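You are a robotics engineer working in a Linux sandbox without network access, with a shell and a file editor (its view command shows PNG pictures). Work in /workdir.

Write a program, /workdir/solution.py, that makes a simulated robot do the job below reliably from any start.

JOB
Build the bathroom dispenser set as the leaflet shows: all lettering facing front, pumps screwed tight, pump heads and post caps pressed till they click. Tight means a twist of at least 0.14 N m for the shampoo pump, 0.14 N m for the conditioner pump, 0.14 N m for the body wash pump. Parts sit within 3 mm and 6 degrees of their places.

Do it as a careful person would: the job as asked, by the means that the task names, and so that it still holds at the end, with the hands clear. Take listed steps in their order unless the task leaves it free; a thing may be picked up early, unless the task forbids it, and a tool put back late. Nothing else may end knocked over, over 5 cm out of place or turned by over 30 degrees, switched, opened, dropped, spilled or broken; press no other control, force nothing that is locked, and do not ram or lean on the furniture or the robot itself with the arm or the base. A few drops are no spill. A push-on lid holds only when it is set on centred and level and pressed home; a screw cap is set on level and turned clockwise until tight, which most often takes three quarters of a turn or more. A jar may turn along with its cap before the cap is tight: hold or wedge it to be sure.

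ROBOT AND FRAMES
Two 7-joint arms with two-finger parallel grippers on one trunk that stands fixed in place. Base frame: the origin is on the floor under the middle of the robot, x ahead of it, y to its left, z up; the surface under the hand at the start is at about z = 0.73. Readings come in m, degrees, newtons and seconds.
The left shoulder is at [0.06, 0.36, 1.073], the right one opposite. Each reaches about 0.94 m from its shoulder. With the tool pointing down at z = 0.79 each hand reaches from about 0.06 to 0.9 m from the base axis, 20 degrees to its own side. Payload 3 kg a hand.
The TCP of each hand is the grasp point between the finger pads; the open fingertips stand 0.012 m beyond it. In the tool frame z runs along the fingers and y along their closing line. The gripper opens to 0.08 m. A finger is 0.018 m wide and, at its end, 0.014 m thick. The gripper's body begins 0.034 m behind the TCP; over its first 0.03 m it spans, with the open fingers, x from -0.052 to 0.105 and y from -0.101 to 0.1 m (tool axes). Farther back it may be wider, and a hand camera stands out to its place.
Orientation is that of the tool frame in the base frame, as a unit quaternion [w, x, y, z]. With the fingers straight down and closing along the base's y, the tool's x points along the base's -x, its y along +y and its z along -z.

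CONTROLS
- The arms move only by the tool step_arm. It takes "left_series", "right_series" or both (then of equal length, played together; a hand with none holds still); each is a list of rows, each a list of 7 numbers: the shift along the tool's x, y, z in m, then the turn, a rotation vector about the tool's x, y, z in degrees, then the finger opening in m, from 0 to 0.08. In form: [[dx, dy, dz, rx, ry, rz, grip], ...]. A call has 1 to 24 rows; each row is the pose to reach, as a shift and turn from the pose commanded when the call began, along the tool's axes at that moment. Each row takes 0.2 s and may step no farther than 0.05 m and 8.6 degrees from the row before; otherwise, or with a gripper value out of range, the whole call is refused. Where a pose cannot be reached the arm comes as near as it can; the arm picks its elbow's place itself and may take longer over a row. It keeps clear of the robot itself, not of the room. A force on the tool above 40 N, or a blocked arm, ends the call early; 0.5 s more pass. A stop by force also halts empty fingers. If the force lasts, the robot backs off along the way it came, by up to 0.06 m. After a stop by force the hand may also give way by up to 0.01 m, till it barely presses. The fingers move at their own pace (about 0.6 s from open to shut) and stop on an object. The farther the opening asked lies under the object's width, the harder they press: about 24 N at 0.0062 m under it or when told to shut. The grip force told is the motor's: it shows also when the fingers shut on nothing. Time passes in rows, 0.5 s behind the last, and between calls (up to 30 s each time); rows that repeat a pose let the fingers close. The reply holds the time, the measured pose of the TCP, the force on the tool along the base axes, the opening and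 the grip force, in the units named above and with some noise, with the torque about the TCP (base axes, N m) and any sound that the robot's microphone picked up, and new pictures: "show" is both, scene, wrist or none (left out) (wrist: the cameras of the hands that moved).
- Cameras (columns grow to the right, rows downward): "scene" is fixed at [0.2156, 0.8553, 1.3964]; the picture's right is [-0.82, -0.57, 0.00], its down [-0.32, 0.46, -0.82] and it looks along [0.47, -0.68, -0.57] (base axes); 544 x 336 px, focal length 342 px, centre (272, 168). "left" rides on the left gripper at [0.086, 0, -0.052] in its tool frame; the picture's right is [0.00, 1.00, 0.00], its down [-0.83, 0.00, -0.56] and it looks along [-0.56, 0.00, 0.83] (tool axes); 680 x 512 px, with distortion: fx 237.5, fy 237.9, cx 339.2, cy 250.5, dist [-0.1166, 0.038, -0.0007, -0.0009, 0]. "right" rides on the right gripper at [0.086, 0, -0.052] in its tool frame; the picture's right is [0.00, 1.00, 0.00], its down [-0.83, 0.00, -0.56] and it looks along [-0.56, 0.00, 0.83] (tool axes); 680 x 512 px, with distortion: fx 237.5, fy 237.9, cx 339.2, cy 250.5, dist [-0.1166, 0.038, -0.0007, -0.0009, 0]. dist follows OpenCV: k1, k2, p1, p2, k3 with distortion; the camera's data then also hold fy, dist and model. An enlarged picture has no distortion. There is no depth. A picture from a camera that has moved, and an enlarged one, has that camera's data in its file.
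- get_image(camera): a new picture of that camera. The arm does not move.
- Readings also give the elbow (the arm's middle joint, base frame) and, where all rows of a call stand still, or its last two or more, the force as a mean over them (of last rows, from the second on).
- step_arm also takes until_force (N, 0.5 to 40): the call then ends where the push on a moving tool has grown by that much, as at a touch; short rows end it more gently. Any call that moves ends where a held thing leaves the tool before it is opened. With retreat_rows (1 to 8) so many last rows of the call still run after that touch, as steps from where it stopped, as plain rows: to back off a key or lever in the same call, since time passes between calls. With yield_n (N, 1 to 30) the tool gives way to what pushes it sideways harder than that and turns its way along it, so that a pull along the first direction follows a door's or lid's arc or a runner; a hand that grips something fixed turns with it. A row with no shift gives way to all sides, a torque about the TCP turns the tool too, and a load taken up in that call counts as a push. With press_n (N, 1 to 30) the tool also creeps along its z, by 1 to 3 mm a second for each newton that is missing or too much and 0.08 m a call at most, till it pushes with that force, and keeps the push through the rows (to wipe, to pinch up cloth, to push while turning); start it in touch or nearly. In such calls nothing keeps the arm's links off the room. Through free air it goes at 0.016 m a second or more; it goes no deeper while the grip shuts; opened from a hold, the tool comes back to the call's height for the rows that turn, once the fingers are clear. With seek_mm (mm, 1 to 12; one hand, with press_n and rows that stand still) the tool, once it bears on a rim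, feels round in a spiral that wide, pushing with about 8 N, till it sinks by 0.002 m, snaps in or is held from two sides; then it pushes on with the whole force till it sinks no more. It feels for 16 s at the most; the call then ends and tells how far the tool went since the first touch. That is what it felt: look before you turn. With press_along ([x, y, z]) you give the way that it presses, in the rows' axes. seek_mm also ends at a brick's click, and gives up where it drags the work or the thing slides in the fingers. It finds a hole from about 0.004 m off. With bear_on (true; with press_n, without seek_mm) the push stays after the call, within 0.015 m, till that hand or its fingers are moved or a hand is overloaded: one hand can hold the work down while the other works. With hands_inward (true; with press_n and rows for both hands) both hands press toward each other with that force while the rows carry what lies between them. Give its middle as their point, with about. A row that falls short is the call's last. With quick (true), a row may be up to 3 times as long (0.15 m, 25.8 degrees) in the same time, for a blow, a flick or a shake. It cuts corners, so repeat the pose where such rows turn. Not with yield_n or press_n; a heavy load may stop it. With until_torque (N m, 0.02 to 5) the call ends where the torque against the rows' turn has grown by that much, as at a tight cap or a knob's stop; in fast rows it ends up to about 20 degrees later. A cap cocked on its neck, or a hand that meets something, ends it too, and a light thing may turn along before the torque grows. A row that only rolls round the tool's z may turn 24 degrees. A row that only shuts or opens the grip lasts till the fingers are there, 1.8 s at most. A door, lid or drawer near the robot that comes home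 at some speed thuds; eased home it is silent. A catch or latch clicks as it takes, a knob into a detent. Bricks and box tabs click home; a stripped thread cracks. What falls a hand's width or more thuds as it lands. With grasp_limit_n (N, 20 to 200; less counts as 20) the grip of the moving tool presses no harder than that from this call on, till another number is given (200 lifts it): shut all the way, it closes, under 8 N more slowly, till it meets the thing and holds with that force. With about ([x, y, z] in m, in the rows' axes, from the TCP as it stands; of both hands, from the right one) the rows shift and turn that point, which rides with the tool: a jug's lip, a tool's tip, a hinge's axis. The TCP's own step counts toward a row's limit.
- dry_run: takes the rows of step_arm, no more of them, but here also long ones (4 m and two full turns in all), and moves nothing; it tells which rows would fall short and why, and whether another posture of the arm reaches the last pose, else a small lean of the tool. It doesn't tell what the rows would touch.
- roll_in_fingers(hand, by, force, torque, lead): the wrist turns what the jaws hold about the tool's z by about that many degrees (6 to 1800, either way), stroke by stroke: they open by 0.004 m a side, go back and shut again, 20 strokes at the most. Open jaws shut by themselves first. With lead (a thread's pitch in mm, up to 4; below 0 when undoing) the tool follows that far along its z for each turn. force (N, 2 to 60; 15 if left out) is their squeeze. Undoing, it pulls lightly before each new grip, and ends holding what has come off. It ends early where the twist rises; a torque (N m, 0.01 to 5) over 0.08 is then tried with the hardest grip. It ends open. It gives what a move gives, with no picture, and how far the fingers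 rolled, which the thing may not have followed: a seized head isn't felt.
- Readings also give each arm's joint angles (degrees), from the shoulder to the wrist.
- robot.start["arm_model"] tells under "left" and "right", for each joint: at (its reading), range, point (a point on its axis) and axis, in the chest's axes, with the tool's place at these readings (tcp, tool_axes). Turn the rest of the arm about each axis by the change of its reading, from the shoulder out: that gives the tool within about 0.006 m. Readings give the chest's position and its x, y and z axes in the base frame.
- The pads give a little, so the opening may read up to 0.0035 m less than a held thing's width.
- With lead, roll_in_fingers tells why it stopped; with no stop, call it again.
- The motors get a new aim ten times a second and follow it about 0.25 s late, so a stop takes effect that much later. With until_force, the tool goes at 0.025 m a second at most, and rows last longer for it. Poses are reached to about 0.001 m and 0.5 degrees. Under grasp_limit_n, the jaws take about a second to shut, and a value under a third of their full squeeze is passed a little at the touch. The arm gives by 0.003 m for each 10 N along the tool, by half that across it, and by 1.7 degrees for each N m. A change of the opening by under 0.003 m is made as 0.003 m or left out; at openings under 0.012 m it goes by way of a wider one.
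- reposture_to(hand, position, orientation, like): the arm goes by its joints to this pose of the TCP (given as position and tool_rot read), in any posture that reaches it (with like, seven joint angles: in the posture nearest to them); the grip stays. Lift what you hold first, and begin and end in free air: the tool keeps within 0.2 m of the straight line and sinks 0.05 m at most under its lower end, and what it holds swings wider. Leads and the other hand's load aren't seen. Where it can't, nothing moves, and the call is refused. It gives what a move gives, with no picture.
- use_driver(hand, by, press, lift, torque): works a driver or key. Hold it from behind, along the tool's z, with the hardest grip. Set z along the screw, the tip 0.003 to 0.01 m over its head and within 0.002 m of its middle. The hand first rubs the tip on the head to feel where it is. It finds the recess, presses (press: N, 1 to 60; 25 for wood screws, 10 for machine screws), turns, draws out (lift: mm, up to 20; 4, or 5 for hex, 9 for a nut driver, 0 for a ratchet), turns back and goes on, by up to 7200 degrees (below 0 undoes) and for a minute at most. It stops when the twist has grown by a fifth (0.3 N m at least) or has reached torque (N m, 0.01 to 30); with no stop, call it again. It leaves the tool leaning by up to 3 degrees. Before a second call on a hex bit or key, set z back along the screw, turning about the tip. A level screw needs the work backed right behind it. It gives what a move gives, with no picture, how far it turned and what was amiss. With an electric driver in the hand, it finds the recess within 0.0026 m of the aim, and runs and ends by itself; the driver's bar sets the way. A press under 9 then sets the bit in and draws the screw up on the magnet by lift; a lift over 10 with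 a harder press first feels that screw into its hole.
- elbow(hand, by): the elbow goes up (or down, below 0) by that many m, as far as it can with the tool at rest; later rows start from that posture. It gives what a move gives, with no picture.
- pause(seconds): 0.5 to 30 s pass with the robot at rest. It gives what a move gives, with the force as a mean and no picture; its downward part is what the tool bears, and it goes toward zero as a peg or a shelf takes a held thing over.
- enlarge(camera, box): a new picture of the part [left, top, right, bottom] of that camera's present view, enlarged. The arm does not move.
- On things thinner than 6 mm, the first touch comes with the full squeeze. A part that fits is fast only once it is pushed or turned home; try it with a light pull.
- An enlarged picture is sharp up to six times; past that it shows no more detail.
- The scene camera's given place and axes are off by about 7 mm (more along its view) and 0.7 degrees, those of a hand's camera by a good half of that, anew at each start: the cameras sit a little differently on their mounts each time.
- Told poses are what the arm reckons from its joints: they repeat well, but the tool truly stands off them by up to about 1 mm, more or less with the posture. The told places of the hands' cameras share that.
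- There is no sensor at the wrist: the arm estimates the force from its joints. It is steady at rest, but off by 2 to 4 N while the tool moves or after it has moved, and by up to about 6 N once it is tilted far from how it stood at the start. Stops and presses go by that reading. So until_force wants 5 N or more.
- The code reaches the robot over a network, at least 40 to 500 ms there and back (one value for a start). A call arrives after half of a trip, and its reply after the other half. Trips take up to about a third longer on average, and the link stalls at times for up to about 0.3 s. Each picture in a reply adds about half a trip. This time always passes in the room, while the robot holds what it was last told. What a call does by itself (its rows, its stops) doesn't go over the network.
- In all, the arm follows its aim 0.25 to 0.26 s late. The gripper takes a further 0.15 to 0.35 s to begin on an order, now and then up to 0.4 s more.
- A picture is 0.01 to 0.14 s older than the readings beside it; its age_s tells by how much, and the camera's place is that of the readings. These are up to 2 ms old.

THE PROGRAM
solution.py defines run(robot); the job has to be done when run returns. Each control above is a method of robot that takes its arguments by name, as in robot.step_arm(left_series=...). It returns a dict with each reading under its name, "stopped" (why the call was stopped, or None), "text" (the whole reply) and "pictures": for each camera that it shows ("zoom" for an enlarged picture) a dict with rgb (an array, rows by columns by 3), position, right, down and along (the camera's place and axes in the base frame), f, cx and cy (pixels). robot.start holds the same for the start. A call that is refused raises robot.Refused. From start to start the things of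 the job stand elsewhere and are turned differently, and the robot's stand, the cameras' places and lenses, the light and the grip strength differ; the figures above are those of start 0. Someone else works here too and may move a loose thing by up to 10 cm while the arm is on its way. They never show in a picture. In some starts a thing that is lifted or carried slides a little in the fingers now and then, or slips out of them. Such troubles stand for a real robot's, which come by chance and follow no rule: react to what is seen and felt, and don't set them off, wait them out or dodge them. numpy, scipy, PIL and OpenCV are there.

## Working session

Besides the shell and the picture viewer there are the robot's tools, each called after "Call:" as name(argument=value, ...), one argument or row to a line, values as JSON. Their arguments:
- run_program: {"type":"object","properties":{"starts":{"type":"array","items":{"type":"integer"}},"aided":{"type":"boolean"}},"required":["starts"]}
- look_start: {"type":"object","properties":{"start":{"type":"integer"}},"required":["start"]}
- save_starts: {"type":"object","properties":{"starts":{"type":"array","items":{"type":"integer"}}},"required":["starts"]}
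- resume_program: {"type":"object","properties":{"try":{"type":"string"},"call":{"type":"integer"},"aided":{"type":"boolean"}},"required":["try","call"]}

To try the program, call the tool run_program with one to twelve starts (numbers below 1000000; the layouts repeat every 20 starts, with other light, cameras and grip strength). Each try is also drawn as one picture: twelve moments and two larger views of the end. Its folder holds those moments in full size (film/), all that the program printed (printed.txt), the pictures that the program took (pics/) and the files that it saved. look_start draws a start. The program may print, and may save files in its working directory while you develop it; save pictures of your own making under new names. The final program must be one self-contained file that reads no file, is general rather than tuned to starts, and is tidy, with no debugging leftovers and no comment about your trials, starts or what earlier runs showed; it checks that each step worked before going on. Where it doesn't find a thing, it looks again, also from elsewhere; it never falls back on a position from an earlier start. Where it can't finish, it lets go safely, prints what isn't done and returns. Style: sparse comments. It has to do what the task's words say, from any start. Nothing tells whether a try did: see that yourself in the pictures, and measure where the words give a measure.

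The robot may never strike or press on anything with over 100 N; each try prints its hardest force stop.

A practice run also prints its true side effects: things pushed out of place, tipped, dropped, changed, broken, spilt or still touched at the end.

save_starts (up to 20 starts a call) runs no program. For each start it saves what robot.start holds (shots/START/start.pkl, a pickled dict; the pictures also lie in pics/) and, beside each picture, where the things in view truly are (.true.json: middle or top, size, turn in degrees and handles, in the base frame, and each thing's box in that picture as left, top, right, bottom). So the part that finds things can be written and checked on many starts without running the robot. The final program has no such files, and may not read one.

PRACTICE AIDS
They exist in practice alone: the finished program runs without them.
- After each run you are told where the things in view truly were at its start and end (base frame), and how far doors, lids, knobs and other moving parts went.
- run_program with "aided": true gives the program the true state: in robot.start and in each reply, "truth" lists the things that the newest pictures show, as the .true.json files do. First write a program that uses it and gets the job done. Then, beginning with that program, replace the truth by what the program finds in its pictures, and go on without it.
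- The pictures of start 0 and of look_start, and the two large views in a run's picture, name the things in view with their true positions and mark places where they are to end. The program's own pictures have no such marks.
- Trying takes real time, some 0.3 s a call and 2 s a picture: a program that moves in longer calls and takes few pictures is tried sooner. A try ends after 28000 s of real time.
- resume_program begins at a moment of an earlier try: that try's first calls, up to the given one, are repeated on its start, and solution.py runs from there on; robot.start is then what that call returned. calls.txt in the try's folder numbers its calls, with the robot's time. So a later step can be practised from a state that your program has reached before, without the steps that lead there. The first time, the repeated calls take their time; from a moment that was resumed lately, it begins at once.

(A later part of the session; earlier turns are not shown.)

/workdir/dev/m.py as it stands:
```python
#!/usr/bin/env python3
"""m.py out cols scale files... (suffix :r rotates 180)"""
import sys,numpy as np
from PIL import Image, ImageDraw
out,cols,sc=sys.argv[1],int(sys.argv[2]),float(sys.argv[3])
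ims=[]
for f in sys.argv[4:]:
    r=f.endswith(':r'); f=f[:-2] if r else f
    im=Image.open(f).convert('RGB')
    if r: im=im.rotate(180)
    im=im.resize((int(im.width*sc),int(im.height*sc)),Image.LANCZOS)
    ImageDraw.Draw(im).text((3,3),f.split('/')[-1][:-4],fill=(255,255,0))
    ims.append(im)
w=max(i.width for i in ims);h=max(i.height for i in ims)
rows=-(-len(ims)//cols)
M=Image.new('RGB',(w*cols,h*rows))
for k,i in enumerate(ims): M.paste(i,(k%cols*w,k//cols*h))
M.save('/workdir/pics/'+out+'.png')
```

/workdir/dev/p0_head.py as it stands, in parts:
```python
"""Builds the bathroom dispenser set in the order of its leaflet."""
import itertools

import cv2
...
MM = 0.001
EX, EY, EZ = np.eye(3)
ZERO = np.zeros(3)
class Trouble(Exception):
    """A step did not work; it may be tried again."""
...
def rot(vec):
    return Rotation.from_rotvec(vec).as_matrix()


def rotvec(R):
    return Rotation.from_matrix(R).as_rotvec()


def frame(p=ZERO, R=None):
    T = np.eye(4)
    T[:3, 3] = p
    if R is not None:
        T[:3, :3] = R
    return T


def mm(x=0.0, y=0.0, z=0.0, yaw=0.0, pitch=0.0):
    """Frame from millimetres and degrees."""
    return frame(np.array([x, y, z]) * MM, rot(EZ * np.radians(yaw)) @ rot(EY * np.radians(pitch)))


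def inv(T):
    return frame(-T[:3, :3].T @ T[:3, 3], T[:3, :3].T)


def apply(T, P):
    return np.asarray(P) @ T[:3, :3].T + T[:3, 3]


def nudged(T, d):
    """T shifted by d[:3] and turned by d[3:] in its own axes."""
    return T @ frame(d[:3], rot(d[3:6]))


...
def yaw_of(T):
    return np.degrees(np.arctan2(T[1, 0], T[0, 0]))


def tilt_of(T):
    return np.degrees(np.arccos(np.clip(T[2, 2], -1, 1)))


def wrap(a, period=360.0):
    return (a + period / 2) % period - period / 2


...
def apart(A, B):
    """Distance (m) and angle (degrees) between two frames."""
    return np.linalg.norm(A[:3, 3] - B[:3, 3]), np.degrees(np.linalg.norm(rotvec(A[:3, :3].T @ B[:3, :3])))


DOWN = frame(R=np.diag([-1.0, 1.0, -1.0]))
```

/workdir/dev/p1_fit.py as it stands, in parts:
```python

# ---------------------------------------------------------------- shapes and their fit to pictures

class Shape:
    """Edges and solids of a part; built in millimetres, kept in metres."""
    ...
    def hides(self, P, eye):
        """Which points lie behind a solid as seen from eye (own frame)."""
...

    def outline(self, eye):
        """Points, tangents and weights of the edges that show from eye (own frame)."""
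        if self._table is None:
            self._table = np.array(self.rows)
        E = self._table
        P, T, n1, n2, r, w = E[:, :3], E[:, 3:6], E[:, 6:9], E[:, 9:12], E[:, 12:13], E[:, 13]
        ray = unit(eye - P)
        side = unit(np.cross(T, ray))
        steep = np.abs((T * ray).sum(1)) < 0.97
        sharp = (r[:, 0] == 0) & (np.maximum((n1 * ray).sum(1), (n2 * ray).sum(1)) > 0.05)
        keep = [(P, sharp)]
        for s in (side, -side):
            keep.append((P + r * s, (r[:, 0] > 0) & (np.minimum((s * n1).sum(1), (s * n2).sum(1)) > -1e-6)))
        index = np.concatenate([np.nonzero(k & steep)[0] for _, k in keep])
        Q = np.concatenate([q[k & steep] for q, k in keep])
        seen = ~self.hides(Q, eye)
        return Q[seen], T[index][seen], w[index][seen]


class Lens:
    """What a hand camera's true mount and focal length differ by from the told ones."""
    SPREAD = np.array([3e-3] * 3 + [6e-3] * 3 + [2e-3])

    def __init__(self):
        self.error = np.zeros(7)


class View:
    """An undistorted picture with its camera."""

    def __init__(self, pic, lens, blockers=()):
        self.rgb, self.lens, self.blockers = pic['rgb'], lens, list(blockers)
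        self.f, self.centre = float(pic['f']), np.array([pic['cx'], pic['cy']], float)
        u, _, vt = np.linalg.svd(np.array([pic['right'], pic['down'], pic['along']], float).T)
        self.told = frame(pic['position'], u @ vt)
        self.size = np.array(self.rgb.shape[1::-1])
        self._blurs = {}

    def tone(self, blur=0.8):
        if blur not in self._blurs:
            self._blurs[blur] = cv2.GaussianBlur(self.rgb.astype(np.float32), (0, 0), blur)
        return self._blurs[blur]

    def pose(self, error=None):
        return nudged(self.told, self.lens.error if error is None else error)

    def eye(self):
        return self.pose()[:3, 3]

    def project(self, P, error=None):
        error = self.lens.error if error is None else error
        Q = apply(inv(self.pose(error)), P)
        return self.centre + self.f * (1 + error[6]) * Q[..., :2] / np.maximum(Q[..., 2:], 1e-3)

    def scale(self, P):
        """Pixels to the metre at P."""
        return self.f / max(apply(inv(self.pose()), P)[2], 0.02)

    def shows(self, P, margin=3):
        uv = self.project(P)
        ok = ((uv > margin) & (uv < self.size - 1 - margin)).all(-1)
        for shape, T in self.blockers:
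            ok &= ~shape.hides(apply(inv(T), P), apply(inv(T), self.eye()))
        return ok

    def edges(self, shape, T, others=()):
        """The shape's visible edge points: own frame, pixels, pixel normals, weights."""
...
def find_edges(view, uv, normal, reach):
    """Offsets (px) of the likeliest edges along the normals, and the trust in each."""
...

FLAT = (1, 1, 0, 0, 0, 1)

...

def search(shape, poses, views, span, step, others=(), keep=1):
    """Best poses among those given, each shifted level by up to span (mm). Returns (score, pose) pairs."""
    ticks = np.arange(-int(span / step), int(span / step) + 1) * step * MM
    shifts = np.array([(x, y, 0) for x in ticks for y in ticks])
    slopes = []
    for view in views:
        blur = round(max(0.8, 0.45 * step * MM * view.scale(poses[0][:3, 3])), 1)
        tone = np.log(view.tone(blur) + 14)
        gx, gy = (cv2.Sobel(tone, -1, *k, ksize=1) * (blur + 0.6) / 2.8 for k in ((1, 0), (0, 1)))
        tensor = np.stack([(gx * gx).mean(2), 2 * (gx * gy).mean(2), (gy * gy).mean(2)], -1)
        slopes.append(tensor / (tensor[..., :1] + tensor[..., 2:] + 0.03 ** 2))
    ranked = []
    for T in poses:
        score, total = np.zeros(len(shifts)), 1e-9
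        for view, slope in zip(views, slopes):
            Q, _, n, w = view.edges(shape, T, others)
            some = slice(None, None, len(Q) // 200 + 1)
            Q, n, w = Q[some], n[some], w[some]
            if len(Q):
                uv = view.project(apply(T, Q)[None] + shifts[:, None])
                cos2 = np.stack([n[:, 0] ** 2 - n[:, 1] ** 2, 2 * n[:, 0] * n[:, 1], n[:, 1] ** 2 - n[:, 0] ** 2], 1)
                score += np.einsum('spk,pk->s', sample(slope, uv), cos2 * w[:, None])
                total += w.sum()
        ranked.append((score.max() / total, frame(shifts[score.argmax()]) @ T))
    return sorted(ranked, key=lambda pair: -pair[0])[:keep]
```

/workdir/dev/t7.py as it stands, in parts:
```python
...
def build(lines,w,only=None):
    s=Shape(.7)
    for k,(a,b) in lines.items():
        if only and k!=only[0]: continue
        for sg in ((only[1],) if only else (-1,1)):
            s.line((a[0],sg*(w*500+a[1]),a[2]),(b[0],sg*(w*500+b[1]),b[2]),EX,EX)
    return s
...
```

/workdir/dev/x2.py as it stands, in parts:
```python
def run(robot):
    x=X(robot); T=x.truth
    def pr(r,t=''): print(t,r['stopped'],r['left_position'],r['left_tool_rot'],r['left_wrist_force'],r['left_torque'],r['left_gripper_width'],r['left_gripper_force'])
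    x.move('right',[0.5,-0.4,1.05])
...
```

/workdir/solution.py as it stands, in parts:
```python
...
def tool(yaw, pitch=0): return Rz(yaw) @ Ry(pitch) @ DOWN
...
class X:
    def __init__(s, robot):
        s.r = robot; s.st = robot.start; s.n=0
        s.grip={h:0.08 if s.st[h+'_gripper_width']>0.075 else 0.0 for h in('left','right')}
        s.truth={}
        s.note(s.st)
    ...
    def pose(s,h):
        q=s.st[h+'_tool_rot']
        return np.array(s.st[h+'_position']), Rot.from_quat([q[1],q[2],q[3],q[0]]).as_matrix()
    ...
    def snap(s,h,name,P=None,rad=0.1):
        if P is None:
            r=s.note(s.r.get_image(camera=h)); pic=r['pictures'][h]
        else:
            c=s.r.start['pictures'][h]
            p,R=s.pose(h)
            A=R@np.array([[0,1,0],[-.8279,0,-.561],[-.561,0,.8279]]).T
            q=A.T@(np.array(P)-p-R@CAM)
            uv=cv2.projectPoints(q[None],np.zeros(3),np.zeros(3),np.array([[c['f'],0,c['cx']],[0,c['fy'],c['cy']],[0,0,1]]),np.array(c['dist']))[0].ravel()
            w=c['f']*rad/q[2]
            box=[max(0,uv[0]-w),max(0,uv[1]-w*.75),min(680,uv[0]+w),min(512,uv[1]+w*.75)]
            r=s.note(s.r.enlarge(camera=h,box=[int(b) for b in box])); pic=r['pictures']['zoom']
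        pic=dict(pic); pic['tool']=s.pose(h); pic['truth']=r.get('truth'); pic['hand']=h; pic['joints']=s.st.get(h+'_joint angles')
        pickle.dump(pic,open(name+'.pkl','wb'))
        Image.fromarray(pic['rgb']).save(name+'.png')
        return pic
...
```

```bash
cd /workdir/dev
python3 - <<'E'
s=open('p1_fit.py').read()
a=s.index('class View:'); b=s.index('    def tone(')
s=s[:a]+'''class View:
    """An undistorted picture, taken by a hand whose TCP stood at tcp."""

    def __init__(self, pic, lens, tcp, opening):
        self.rgb, self.lens, self.opening = pic['rgb'], lens, opening
        self.f, self.centre = float(pic['f']), np.array([pic['cx'], pic['cy']], float)
        self.tool = frame(tcp, camera_axes(pic) @ lens.mount[:3, :3].T)
        self.told = self.tool @ lens.mount
        self.size = np.array(self.rgb.shape[1::-1])
        self._blurs = {}

'''+s[b:]
s=s.replace('''    """What a hand camera's true mount and focal length differ by from the told ones."""
    SPREAD = np.array([3e-3] * 3 + [6e-3] * 3 + [2e-3])

    def __init__(self):
        self.error = np.zeros(7)
''','''    """A hand camera's told mount, and what the true one differs by."""
    SPREAD = np.array([3e-3] * 3 + [6e-3] * 3)

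    def __init__(self, mount):
        self.mount, self.error = mount, np.zeros(6)


def camera_axes(pic):
    u, _, vt = np.linalg.svd(np.array([pic['right'], pic['down'], pic['along']], float).T)
    return u @ vt
''')
s=s.replace('''        error = self.lens.error if error is None else error
        Q = apply(inv(self.pose(error)), P)
        return self.centre + self.f * (1 + error[6]) * Q[..., :2]''','''        Q = apply(inv(self.pose(error)), P)
        return self.centre + self.f * Q[..., :2]''')
s=s.replace('''        for shape, T in self.blockers:
            ok &= ~shape.hides(apply(inv(T), P), apply(inv(T), self.eye()))
        return ok
''','''        if self.opening is not None:
            back = inv(self.tool)
            ok &= ~hand_screen(round(self.opening, 3)).hides(apply(back, P), apply(back, self.eye()))
        return ok
''')
s=s.replace('''    def outline(self, eye):''','''    def distance(self, P):
        """Signed distance of the points (own frame) to the nearest solid."""
        spans = [np.abs(P - c) - h for c, h in self.boxes]
        for x, y, z0, z1, radius in self.tubes:
            spans.append(np.stack([np.hypot(P[:, 0] - x, P[:, 1] - y) - radius,
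                                   np.abs(P[:, 2] - (z0 + z1) / 2) - (z1 - z0) / 2], 1))
        return np.min([np.linalg.norm(np.maximum(s, 0), axis=1) + np.minimum(s.max(1), 0) for s in spans], 0)

    def outline(self, eye):''')
a=s.index('FLAT = ('); b=s.index('def search(')
s=s[:a]+'''class Sight:
    """A shape at a pose in some views. spread tells how far each of its six degrees of
    freedom may give (m, rad); others are the (shape, pose) pairs that may hide it."""

    def __init__(self, shape, pose, views, spread, others=(), weight=1.0):
        self.shape, self.pose, self.views, self.others, self.weight = shape, pose, views, others, weight
        self.spread = np.array(spread, float)
        self.share = 0.0


def refine(sights, reach=(3, 2, 1.2, 0.8, 0.6), lens=None):
    """Moves the sights (and the lens, if given) onto the edges within reach (mm) of them.
    Leaves in each sight the share of its outline that was found."""
    spread = np.concatenate([s.spread for s in sights] + [Lens.SPREAD if lens else np.zeros(6)])
    active = np.nonzero(spread)[0]
    x = np.concatenate([np.zeros(6 * len(sights)), lens.error if lens else np.zeros(6)])
    starts = [s.pose for s in sights]
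    for span in reach:
        found, totals = [], np.full(len(sights), 1e-9)
        for k, sight in enumerate(sights):
            for view in sight.views:
                Q, uv, normal, w = view.edges(sight.shape, sight.pose, sight.others)
                if len(Q):
                    px = max(1.5, span * MM * view.scale(apply(sight.pose, Q.mean(0))))
                    offset, trust = find_edges(view, uv, normal, px)
                    found.append((k, view, Q, uv + offset[:, None] * normal, normal, w * trust, px))
                    totals[k] += w.sum()
        if not found:
            return

        def misses(x):
            poses = [nudged(T, x[6 * k:6 * k + 6]) for k, T in enumerate(starts)]
            return np.concatenate([((v.project(apply(poses[k], Q), x[-6:] if lens else None) - goal) * n).sum(1)
                                   for k, v, Q, goal, n, _, _ in found])

        owner = np.concatenate([np.full(len(f[2]), f[0]) for f in found])
        trust = np.concatenate([f[5] for f in found])
        width = np.concatenate([np.full(len(f[2]), 0.4 * f[6]) for f in found])
        weight = trust * np.array([s.weight for s in sights])[owner] / (3 * width) ** 2
        e = misses(x)
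        J = np.stack([(misses(x + 1e-6 * np.eye(len(x))[i]) - e) / 1e-6 for i in active], 1)
        step = np.zeros(len(active))
        for _ in range(6):
            W = weight / (1 + ((e + J @ step) / width) ** 2) ** 2
            H = J.T @ (J * W[:, None]) + np.diag(spread[active] ** -2)
            step = -np.linalg.solve(H, J.T @ (W * e) + x[active] / spread[active] ** 2)
        x[active] += step
        near = trust * (np.abs(e + J @ step) < 2 * width)
        for k, sight in enumerate(sights):
            sight.pose = nudged(starts[k], x[6 * k:6 * k + 6])
            sight.share = near[owner == k].sum() / totals[k]
        if lens:
            lens.error = x[-6:].copy()


def fit(shape, pose, views, spread=(1, 1, 0, 0, 0, 1), reach=(3, 2, 1.2, 0.8, 0.6), others=()):
    sight = Sight(shape, pose, views, spread, others)
    refine([sight], reach)
    return sight.pose, sight.share


'''+s[b:]
open('p1_fit.py','w').write(s)
s=open('p0_head.py').read()
s=s.replace("import itertools\n","import functools\nimport itertools\n")
open('p0_head.py','w').write(s)
E
cat > p3_arm.py <<'E'


# ---------------------------------------------------------------- the arms

def finger_edges(opening):
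    """Edges of the two fingers as the hand camera sees them, in the tool frame."""
    shape = Shape(0.7)
    for a, b in (((7.40, 2.5, 10.67), (7.40, 7.0, 10.67)), ((-9.00, 1.5, -5.40), (-9.00, 6.0, -5.40)),
                 ((9.12, 9.36, -4.8), (8.89, 9.45, 7.7)), ((7.0, 7.92, -6.25), (-7.0, 7.93, -6.24)),
                 ((8.93, 14.38, -3.8), (8.73, 14.42, 7.2)), ((9.09, 16.34, -7.34), (9.89, 21.63, -16.41)),
                 ((-9.16, 8.99, -7.58), (-9.83, 14.08, -16.54))):
        for side in (-1, 1):
            shape.line(*[(x, side * (opening * 500 + y), z) for x, y, z in (a, b)], EX, EX)
    return shape


@functools.lru_cache(maxsize=None)
def hand_screen(opening):
    """The parts of the hand that hide things from its own camera."""
    shape, half = Shape(100).box(0, 0, -100, -33, 46, 206), opening * 500
    for side in (-1, 1):
        shape.box(0, side * (half + 7.5), -7, 12.5, 20, 16).box(0, side * (half + 15), -20, -6, 22, 18)
        shape.box(0, side * (half + 21), -35, -19, 23, 16)
    return shape


def skin(x0, x1, y0, y1, z0, z1, step):
    """Points on the faces of a box (mm in, m out)."""
    axes = [np.linspace(a, b, int(np.ceil(abs(b - a) / step)) + 1) for a, b in ((x0, x1), (y0, y1), (z0, z1))]
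    grid = np.stack(np.meshgrid(*axes, indexing='ij'), -1)
    shell = np.ones(grid.shape[:3], bool)
    shell[1:-1, 1:-1, 1:-1] = False
    return grid[shell] * MM


@functools.lru_cache(maxsize=None)
def hand_skin(opening):
    """Points on the hand's surface, in the tool frame."""
    half = opening * 500
    parts = [skin(-22, 22, -102, 102, -100, -34, 8), skin(-30, 30, -102, 102, -140, -100, 14),
             skin(-52, -28, -17, 17, -85, -46, 8), skin(70, 105, -16, 16, -68, -34, 8),
             skin(22, 70, -6, 6, -100, -55, 12)]
    turn = np.linspace(0, 2 * np.pi, 24, endpoint=False)
    for z, radius in ((-100, 45), (-115, 45), (-130, 45), (-150, 47), (-180, 55), (-220, 60), (-270, 60)):
        parts.append(np.stack([radius * np.cos(turn), radius * np.sin(turn), 0 * turn + z], 1) * MM)
    for side in (-1, 1):
        for y0, y1, z0, z1 in ((0, 14.5, -6, 11.5), (8, 22, -18, -12), (14, 28, -34, -26)):
            parts.append(skin(-9, 9, side * (half + y0), side * (half + y1), z0, z1, 5))
    return np.concatenate(parts)


def closing_yaw(T):
    return np.degrees(np.arctan2(-T[0, 1], T[1, 1]))


class Arm:
    """One arm. aim is the pose last commanded, pose the one last measured."""

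    def __init__(self, robot, side):
        self.robot, self.side, self.sign = robot, side, 1 if side == 'left' else -1
        start = robot.start
        self.note(start)
        self.aim, self.samples = self.pose, 3
        self.opening = round(self.width, 3)
        self.shoulder = np.array(start['chest position']) + start['arm_model'][side]['point'][0]
        pic = start['pictures'][side]
        self.lens = Lens(inv(self.pose) @ frame(pic['position'], camera_axes(pic)))
        self.matrix = np.array([[pic['f'], 0, pic['cx']], [0, pic.get('fy', pic['f']), pic['cy']], [0, 0, 1]])
        self.dist = np.array(pic.get('dist', np.zeros(5)), float)
        self.size = np.array(pic['rgb'].shape[1::-1])

    def note(self, reply):
        def read(name):
            return np.array(reply[f'{self.side}_{name}'], float)

        self.pose = frame(read('position'), Rotation.from_quat(np.roll(read('tool_rot'), -1)).as_matrix())
        self.force, self.torque, self.joints = read('wrist_force'), read('torque'), read('joint angles')
        self.width, self.squeeze = float(read('gripper_width')), float(read('gripper_force'))
        self.reply = reply
        return reply

    def resync(self):
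        self.aim, self.samples = self.pose, 1

    # ---- reach

    def bearing(self, T):
        d = T[:3, 3] - 0.2 * T[:3, 2] - self.shoulder
        return np.degrees(np.arctan2(d[1], d[0]))

    def roll(self, T):
        """How far the last joint stands from the middle of its range at this pose."""
        return wrap(closing_yaw(T) - self.bearing(T) + 45 * self.sign)

    def stretch(self, T):
        """Distance from the shoulder to the wrist."""
        d = T[:3, 3] - 0.207 * T[:3, 2] - self.shoulder
        along = d @ T[:3, 2]
        return np.hypot(along, np.linalg.norm(d - along * T[:3, 2]) - 0.088)

    def slack(self, T):
        """Room left before a limit of the arm; below zero the pose is out of reach."""
        stretch = self.stretch(T)
        return min((0.708 - stretch) / 0.04, (stretch - 0.235) / 0.05, (156 - abs(self.roll(T))) / 20)

    # ---- motion

    def line(self, start, goal, step=0.045, eased=True):
        """Poses from start to goal, turning the way that the last joint allows."""
        yaws = [self.roll(T) + self.bearing(T) - 45 * self.sign for T in (start, goal)]
        leans = [rot(-EZ * np.radians(yaw)) @ T[:3, :3] for yaw, T in zip(yaws, (start, goal))]
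        swing = rotvec(leans[0].T @ leans[1])
        shift = goal[:3, 3] - start[:3, 3]
        size = max(np.linalg.norm(shift) / step, (abs(yaws[1] - yaws[0]) + np.degrees(np.linalg.norm(swing))) / 8.2)
        eased = eased and size > 0.6
        count = max(1, int(np.ceil(size * (1.5 if eased else 1))))
        s = np.arange(1, count + 1) / count
        return [frame(start[:3, 3] + k * shift,
                      rot(EZ * np.radians(yaws[0] + k * (yaws[1] - yaws[0]))) @ leans[0] @ rot(k * swing))
                for k in (s * s * (3 - 2 * s) if eased else s)]

    def rows(self, poses):
        back = inv(self.aim)
        return [[round(float(v), 5) for v in (*D[:3, 3], *np.degrees(rotvec(D[:3, :3])), self.opening)]
                for D in (back @ T for T in poses)]

    def play(self, poses, **options):
        """Runs through the poses. Returns why it stopped, or None."""
        for first in range(0, len(poses), 21):
            chunk = poses[first:first + 21]
            reply = self.note(self.robot.step_arm(**{self.side + '_series': self.rows(chunk)}, **options))
            if reply['stopped'] or 'press_n' in options or 'yield_n' in options:
                self.resync()
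                return reply['stopped']
            self.aim = chunk[-1]
        return None

    def go(self, *goals, step=0.045):
        """Moves through free air by straight lines and comes to rest."""
        poses = [self.aim]
        for goal in goals:
            if max(np.array(apart(poses[-1], goal)) / (1e-4, 0.02)) > 1:
                poses += self.line(poses[-1], goal, step)
        stopped = self.play(poses[1:] + [poses[-1]] * 3)
        if stopped:
            raise Trouble(f'the {self.side} arm was stopped: {stopped}')
        off, turn = apart(self.pose, self.aim)
        if off > 0.008 or turn > 2.5:
            self.resync()
            raise Trouble(f'the {self.side} arm fell short by {off / MM:.0f} mm and {turn:.0f} degrees')
        if abs(self.force[2]) < 8:
            self.samples = min(self.samples + 1, 6)
            D = inv(self.aim) @ self.pose
            self.aim = nudged(self.aim, np.concatenate([D[:3, 3], rotvec(D[:3, :3])]) / self.samples)

    def grip(self, opening, **options):
        self.opening = float(np.clip(opening, 0, 0.08))
        self.play([self.aim] * 4, **options)

    def rest(self, seconds=0.5):
        self.note(self.robot.pause(seconds=seconds))

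    def unwind(self):
        """Brings the arm back to its usual posture if the shoulder has swung round."""
        if max(abs(self.joints[0]), abs(self.joints[2])) > 95:
            like = [-self.sign * self.bearing(self.aim), 5, 0, 125, 0, 55, self.sign * self.roll(self.aim) - 45]
            x, y, z, w = Rotation.from_matrix(self.aim[:3, :3]).as_quat()
            try:
                self.note(self.robot.reposture_to(hand=self.side, position=self.aim[:3, 3].tolist(),
                                                  orientation=[float(v) for v in (w, x, y, z)],
                                                  like=[float(v) for v in like]))
            except self.robot.Refused:
                return
            self.samples = 2

    # ---- seeing

    def look(self, points=None, box=None):
        """An enlarged picture of the box, or of the part of the view that holds the points."""
        if box is None:
            Q = apply(inv(nudged(self.pose @ self.lens.mount, self.lens.error)), points)
            Q = np.c_[np.clip(Q[:, :2] / np.maximum(Q[:, 2:], 0.01), -1.7, 1.7), np.ones(len(Q))]
            uv = cv2.projectPoints(Q, ZERO, ZERO, self.matrix, self.dist)[0].reshape(-1, 2)
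            low, high = np.clip(uv.min(0), 0, self.size), np.clip(uv.max(0), 0, self.size)
            half = self.size / 2 * np.clip(((high - low + 8) / self.size).max(), 1 / 6, 1)
            middle = np.clip((low + high) / 2, half, self.size - half)
            box = [*(middle - half), *(middle + half)]
        reply = self.robot.enlarge(camera=self.side, box=[int(round(v)) for v in box])
        return View(reply['pictures']['zoom'], self.lens, self.pose[:3, 3], self.width)

    def facing(self, point, distance, yaw, pitch=0.0, off=15.0):
        """Tool pose that has the point at this distance from the camera, off degrees above its axis."""
        T = mm(yaw=yaw, pitch=pitch) @ DOWN
        camera = T @ self.lens.mount
        ray = camera[:3, :3] @ (0, -np.sin(np.radians(off)), np.cos(np.radians(off)))
        return frame(point - distance * ray - camera[:3, 3]) @ T
E
cat > hook.py <<'E'

# ---- dev hooks
import pickle, time, os
_n=[0]; _calls=[0]; TAG=['']; TRUTH={}
_look=Arm.look
def _look2(self,*a,**k):
    v=_look(self,*a,**k); _n[0]+=1
    v.name=f'v{_n[0]:03d}'
    pickle.dump(dict(pic=dict(v.pic_raw,rgb=None),tcp=v.tool[:3,3],opening=v.opening,mount=self.lens.mount,error=self.lens.error.copy(),side=self.side,tag=TAG[0],call=_calls[0],joints=self.joints),open(v.name+'.pkl','wb'))
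    return v
Arm.look=_look2
_vi=View.__init__
def _vi2(self,pic,*a,**k):
    _vi(self,pic,*a,**k); self.pic_raw={k:v for k,v in pic.items() if k!='rgb'}
View.__init__=_vi2
class Spy:
    def __init__(s,r): s.r=r; s.start=r.start; s.Refused=r.Refused; s.t=0; s.took(r.start)
    def took(s,r):
        s.t=r.get('time_s',s.t)
        for t in r.get('truth') or []:
            TRUTH[t['name']]=t
    def __getattr__(s,n):
        f=getattr(s.r,n)
        def g(**k):
            r=f(**k); _calls[0]+=1; s.took(r); return r
        return g
def show(T): return f"({T[0,3]*1000:.2f} {T[1,3]*1000:.2f} {T[2,3]*1000:.2f} yaw {yaw_of(T):.2f} tilt {tilt_of(T):.2f})"
E
cat > x5.py <<'E'
def run(robot):
    robot=Spy(robot); t0=time.time()
    L,R=Arm(robot,'left'),Arm(robot,'right')
    R.go(mm(560,-450,1080,0,10)@DOWN)
    for arm,ys in ((L,(0,250,500)),(R,(-450,-250,-50))):
        for y in ys:
            TAG[0]='survey'
            arm.go(mm(560,y,1080,0,10)@DOWN)
            arm.look(box=[130,25,550,340])
            if abs(y)==250:
                TAG[0]='whole'; arm.look(box=[0,0,680,512])
                TAG[0]='fingers'; arm.look(box=[170,290,510,440])
            print(arm.joints,arm.stretch(arm.pose),arm.roll(arm.pose),show(inv(arm.aim)@arm.pose))
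    print(time.time()-t0)
E
cat p0_head.py p1_fit.py p3_arm.py hook.py x5.py > ../solution.py
```

```text
(no output)
```

Call:
run_program(
  starts=[0],
)

```text
start 0: the program ran to its end; ended at 19 s after 17 calls; force stops 0; side effects: none; picture: runs/009_start0/film.png
truly, at the start (base frame, m): dispenser stand middle [0.662, 0.017, 0.794], turned -174.0 degrees; shampoo bottle middle [0.559, 0.572, 0.791], turned 22.0 degrees; shampoo name plate middle [0.592, 0.309, 0.748], turned -83.0 degrees; conditioner bottle middle [0.753, 0.161, 0.791], turned 62.0 degrees; conditioner name plate middle [0.602, 0.228, 0.748], turned -83.0 degrees; body wash bottle middle [0.813, 0.582, 0.791], turned -77.0 degrees; body wash name plate middle [0.582, 0.391, 0.748], turned -83.0 degrees; lock bar middle [0.723, 0.38, 0.746], turned -77.0 degrees; shampoo pump middle [0.782, -0.137, 0.806], turned -73.0 degrees; shampoo pump head middle [0.652, -0.248, 0.74], turned -107.0 degrees; conditioner pump middle [0.798, -0.193, 0.806], turned -73.0 degrees; conditioner pump head middle [0.622, -0.089, 0.74], turned -111.0 degrees; body wash pump middle [0.815, -0.249, 0.806], turned -73.0 degrees; body wash pump head middle [0.547, -0.153, 0.74], turned -24.0 degrees; post cap middle [0.712, -0.186, 0.739], turned -58.0 degrees; post cap middle [0.716, -0.076, 0.739], turned -90.0 degrees
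truly, at the end (base frame, m): dispenser stand middle [0.662, 0.017, 0.794], turned -174.0 degrees; shampoo bottle middle [0.559, 0.572, 0.791], turned 22.0 degrees; shampoo name plate middle [0.592, 0.309, 0.748], turned -83.0 degrees; conditioner bottle middle [0.753, 0.161, 0.791], turned 62.0 degrees; conditioner name plate middle [0.602, 0.228, 0.748], turned -83.0 degrees; body wash bottle middle [0.813, 0.582, 0.791], turned -77.0 degrees; body wash name plate middle [0.582, 0.391, 0.748], turned -83.0 degrees; lock bar middle [0.723, 0.38, 0.746], turned -77.0 degrees; shampoo pump middle [0.782, -0.137, 0.806], turned -73.0 degrees; shampoo pump head middle [0.652, -0.248, 0.74], turned -107.0 degrees; conditioner pump middle [0.798, -0.193, 0.806], turned -73.0 degrees; conditioner pump head middle [0.622, -0.089, 0.74], turned -111.0 degrees; body wash pump middle [0.815, -0.249, 0.806], turned -73.0 degrees; body wash pump head middle [0.547, -0.153, 0.74], turned -24.0 degrees; post cap middle [0.712, -0.186, 0.739], turned -58.0 degrees; post cap middle [0.716, -0.076, 0.739], turned -90.0 degrees
[22.4 17.  13.4 93.7  2.1 77.9 34.8] 0.601336871044554 78.92356026133751 (0.05 -0.15 -0.30 yaw 0.01 tilt 0.17)
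[  8.4  -0.7   3.2 116.2   2.3  74.3  10.8] 0.5130833632881978 56.51175122416154 (-0.27 0.32 -0.29 yaw 0.02 tilt 0.18)
[ -4.7   0.4 -10.1 114.8  -2.4  74.5 -14. ] 0.5192834301413495 30.2496490487799 (0.04 0.17 -0.25 yaw 0.02 tilt 0.19)
[ -1.1  -1.5  -8.4 117.1  -2.1  74.1  -8.8] 0.5092758318288142 -35.38414281682333 (-0.04 -0.08 -0.25 yaw -0.08 tilt 0.22)
[  9.   -0.7   2.6 116.2   2.4  74.4  10.7] 0.5135008035412653 -56.52852449188222 (-0.08 -0.17 -0.52 yaw -0.02 tilt 0.21)
[ 19.4  12.1  11.7 100.2   3.   76.5  30.1] 0.5779817753262467 -75.0230007882938 (-0.32 0.08 -0.56 yaw -0.02 tilt 0.21)
27.108190536499023
```

```bash
cd /workdir/dev; cat > dv.py <<'E'
import pickle,glob,os,sys,json,time
for f in sorted(glob.glob('/workdir/dev/p[0-9]*_*.py')): exec(compile(open(f).read(),f,'exec'))
from PIL import Image
def rundir(n): return n if isinstance(n,str) else glob.glob(f'/workdir/runs/{n:03d}_*')[0]
def views(run,tag=None,shared=True,nums=None):
    run=rundir(run); out=[]; lenses={}
    pngs=sorted(glob.glob(run+'/pics/*_zoom.png'),key=lambda f:int(os.path.basename(f).split('_')[0]))
    fs=sorted(glob.glob(run+'/v[0-9]*.pkl'),key=lambda f:int(os.path.basename(f)[1:-4]))
    pngs=pngs[len(pngs)-len(fs):]
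    for k,(f,png) in enumerate(zip(fs,pngs)):
        if nums and k+1 not in nums: continue
        d=pickle.load(open(f,'rb'))
        if tag and not any(d['tag'].startswith(t) for t in ([tag] if isinstance(tag,str) else tag)): continue
        L=lenses.setdefault(d['side'],Lens(d['mount'])) if shared else Lens(d['mount'])
        L.error=d['error']
        v=View(dict(d['pic'],rgb=np.array(Image.open(png).convert('RGB'))),L,d['tcp'],d['opening']); v.d=d; v.tag=d['tag']; v.side=d['side']; v.num=k+1
        out.append(v)
    return out
def truth(start):
    T={}
    for c in ['scene','left','right']:
        for t in json.load(open(f'/workdir/shots/{start%20}/pics/000_{c}.true.json'))['things']:
            T[(t['name'],tuple(t['centre']))]=t
    return list(T.values())
def draw(view,items=(),scale=1,others=()):
    im=cv2.resize(view.rgb,None,fx=scale,fy=scale,interpolation=cv2.INTER_CUBIC if scale>1 else cv2.INTER_AREA)
    im=(255*(im/255.)**0.8).astype(np.uint8)
    for shape,T in items:
        Q,uv,n,w=view.edges(shape,T,others)
        for p in uv: cv2.circle(im,tuple(np.round(((p+.5)*scale-.5)*16).astype(int)),11,(255,0,0),-1,cv2.LINE_AA,4)
    return im
def sheet(name,ims,cols=2,rot=True,labels=None):
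    h=max(i.shape[0] for i in ims);w=max(i.shape[1] for i in ims)
    M=np.zeros((-(-len(ims)//cols)*h,cols*w,3),np.uint8)
    for k,i in enumerate(ims):
        M[k//cols*h:k//cols*h+i.shape[0],k%cols*w:k%cols*w+i.shape[1]]=i[::-1,::-1] if rot else i
        if labels: cv2.putText(M,str(labels[k]),(k%cols*w+3,k//cols*h+14),0,.45,(255,255,0),1,cv2.LINE_AA)
    Image.fromarray(M).save(f'/workdir/pics/{name}.png')
def show(T): return f"({T[0,3]*1000:.2f} {T[1,3]*1000:.2f} {T[2,3]*1000:.2f} yaw {yaw_of(T):.2f} tilt {tilt_of(T):.2f})"
def dims(make,par,sets,names=None,iters=6,reach=0.8,verbose=True,free=(1,1,0,0,0,1)):
    from scipy.spatial import cKDTree
    par=dict(par); names=names or list(par)
    for it in range(iters):
        sh=make(**par); rows=[];Js=[];Ws=[]
        shs={k:make(**{**par,k:par[k]+1e-3}) for k in names}
        for S in sets:
            S[0],q=fit(sh,S[0],S[1],free,(reach,reach)); T=S[0]
            for v in S[1]:
                Q,uv,n,w=v.edges(sh,T)
                if not len(Q): continue
                px=max(1.5,reach*MM*v.scale(T[:3,3])); off,tr=find_edges(v,uv,n,px); J=[]
                for k in names:
                    Q2,uv2,_,_=v.edges(shs[k],T)
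                    d,i=cKDTree(Q2).query(Q); uv2=np.where(d[:,None]<1e-5,uv2[i],uv)
                    J.append(((uv2-uv)*n).sum(1)/1e-3)
                Js.append(np.array(J).T);rows.append(off);Ws.append(np.c_[w*tr,np.full(len(w),px*.4)])
        J=np.vstack(Js);e=np.concatenate(rows);W0=np.vstack(Ws);d=np.zeros(len(names))
        for _ in range(8):
            W=W0[:,0]/(1+((e-J@d)/W0[:,1])**2)**2
            d=np.linalg.solve(J.T@(J*W[:,None])+0.3*np.eye(len(d)),J.T@(W*e))
        for k,x in zip(names,d): par[k]+=x
    if verbose: print({k:round(float(v),2) for k,v in par.items()},'rms',np.sqrt((W*(e-J@d)**2).sum()/W.sum()).round(3))
    return par
E
python3 -c "
from dv import *
V=views(9,['survey','whole'])
sheet('a',[draw(v,scale=.6) for v in V],4,labels=[v.tag for v in V])"
```

```text
(no output)
```

View /workdir/pics/a.png

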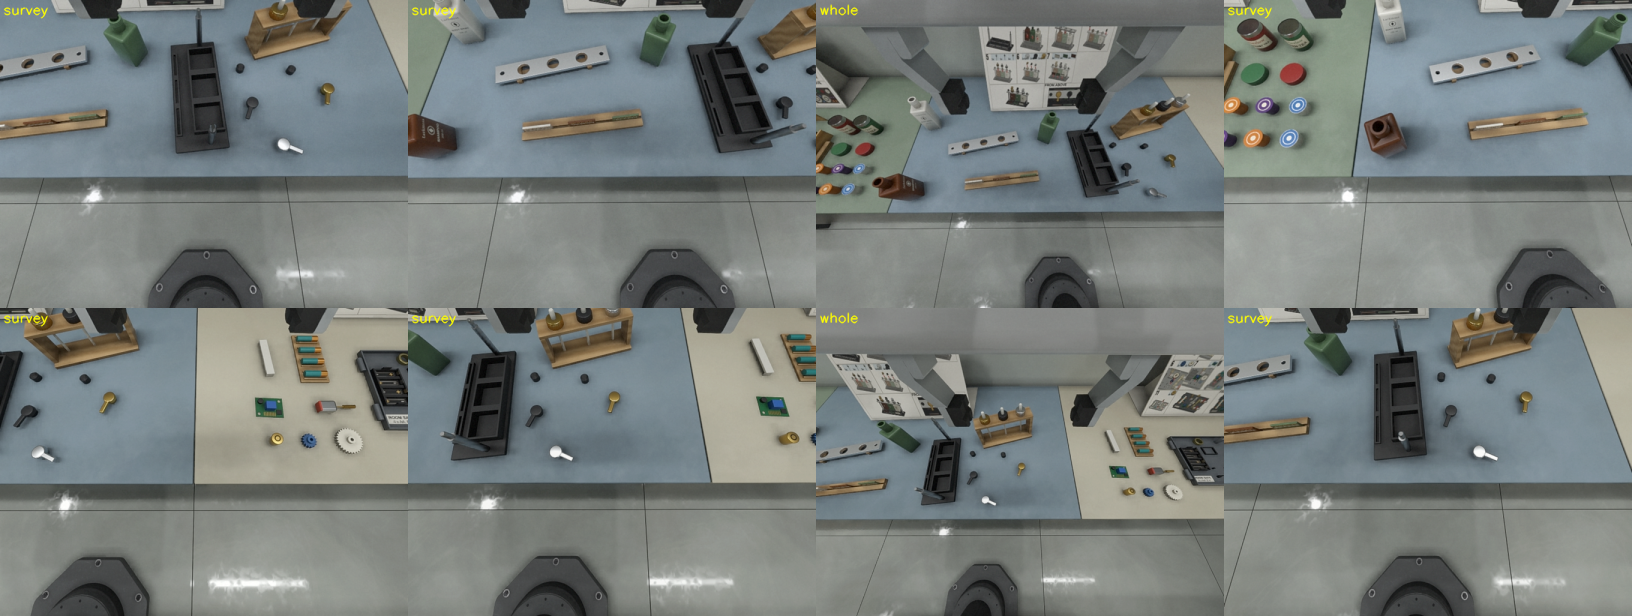

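```bash
cd /workdir/dev; ls -la; cat p0_head.py
```

```text
total 116
drwxr-xr-x 2 agent agent  4096 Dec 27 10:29 .
drwxr-xr-x 7 agent agent  4096 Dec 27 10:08 ..
-rw-r--r-- 1 agent agent   204 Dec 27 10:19 L0.pkl
-rw-r--r-- 1 agent agent  3653 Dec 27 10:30 dv.py
-rw-r--r-- 1 agent agent  1067 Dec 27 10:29 hook.py
-rwxr-xr-x 1 agent agent   710 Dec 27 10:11 m.py
-rw-r--r-- 1 agent agent  1720 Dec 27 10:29 p0_head.py
-rw-r--r-- 1 agent agent 12997 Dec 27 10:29 p1_fit.py
-rw-r--r-- 1 agent agent  9505 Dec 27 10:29 p3_arm.py
-rw-r--r-- 1 agent agent  1173 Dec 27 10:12 t1.py
-rw-r--r-- 1 agent agent  1446 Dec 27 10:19 t2.py
-rw-r--r-- 1 agent agent  1533 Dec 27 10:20 t3.py
-rw-r--r-- 1 agent agent  2209 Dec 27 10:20 t4.py
-rw-r--r-- 1 agent agent  1379 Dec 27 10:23 t5.py
-rw-r--r-- 1 agent agent  1553 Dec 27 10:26 t6.py
-rw-r--r-- 1 agent agent  1972 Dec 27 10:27 t7.py
-rw-r--r-- 1 agent agent   344 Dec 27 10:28 t8.py
-rw-r--r-- 1 agent agent  1666 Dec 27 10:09 x1.py
-rw-r--r-- 1 agent agent  1266 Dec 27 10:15 x2.py
-rw-r--r-- 1 agent agent  1705 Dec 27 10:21 x3.py
-rw-r--r-- 1 agent agent  1196 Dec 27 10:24 x4.py
-rw-r--r-- 1 agent agent   609 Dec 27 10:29 x5.py
-rw-r--r-- 1 agent agent  3055 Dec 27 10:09 x_base.py
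"""Builds the bathroom dispenser set in the order of its leaflet."""
import functools
import itertools

import cv2
import numpy as np
from scipy import ndimage
from scipy.spatial.transform import Rotation

MM = 0.001
EX, EY, EZ = np.eye(3)
ZERO = np.zeros(3)


class Trouble(Exception):
    """A step did not work; it may be tried again."""


# ---------------------------------------------------------------- frames

def rot(vec):
    return Rotation.from_rotvec(vec).as_matrix()


def rotvec(R):
    return Rotation.from_matrix(R).as_rotvec()


def frame(p=ZERO, R=None):
    T = np.eye(4)
    T[:3, 3] = p
    if R is not None:
        T[:3, :3] = R
    return T


def mm(x=0.0, y=0.0, z=0.0, yaw=0.0, pitch=0.0):
    """Frame from millimetres and degrees."""
    return frame(np.array([x, y, z]) * MM, rot(EZ * np.radians(yaw)) @ rot(EY * np.radians(pitch)))


def inv(T):
    return frame(-T[:3, :3].T @ T[:3, 3], T[:3, :3].T)


def apply(T, P):
    return np.asarray(P) @ T[:3, :3].T + T[:3, 3]


def nudged(T, d):
    """T shifted by d[:3] and turned by d[3:] in its own axes."""
    return T @ frame(d[:3], rot(d[3:6]))


def raised(T, dz):
    return frame(EZ * dz) @ T


def yaw_of(T):
    return np.degrees(np.arctan2(T[1, 0], T[0, 0]))


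def tilt_of(T):
    return np.degrees(np.arccos(np.clip(T[2, 2], -1, 1)))


def wrap(a, period=360.0):
    return (a + period / 2) % period - period / 2


def unit(v):
    return v / (np.linalg.norm(v, axis=-1, keepdims=True) + 1e-12)


def apart(A, B):
    """Distance (m) and angle (degrees) between two frames."""
    return np.linalg.norm(A[:3, 3] - B[:3, 3]), np.degrees(np.linalg.norm(rotvec(A[:3, :3].T @ B[:3, :3])))


DOWN = frame(R=np.diag([-1.0, 1.0, -1.0]))
```

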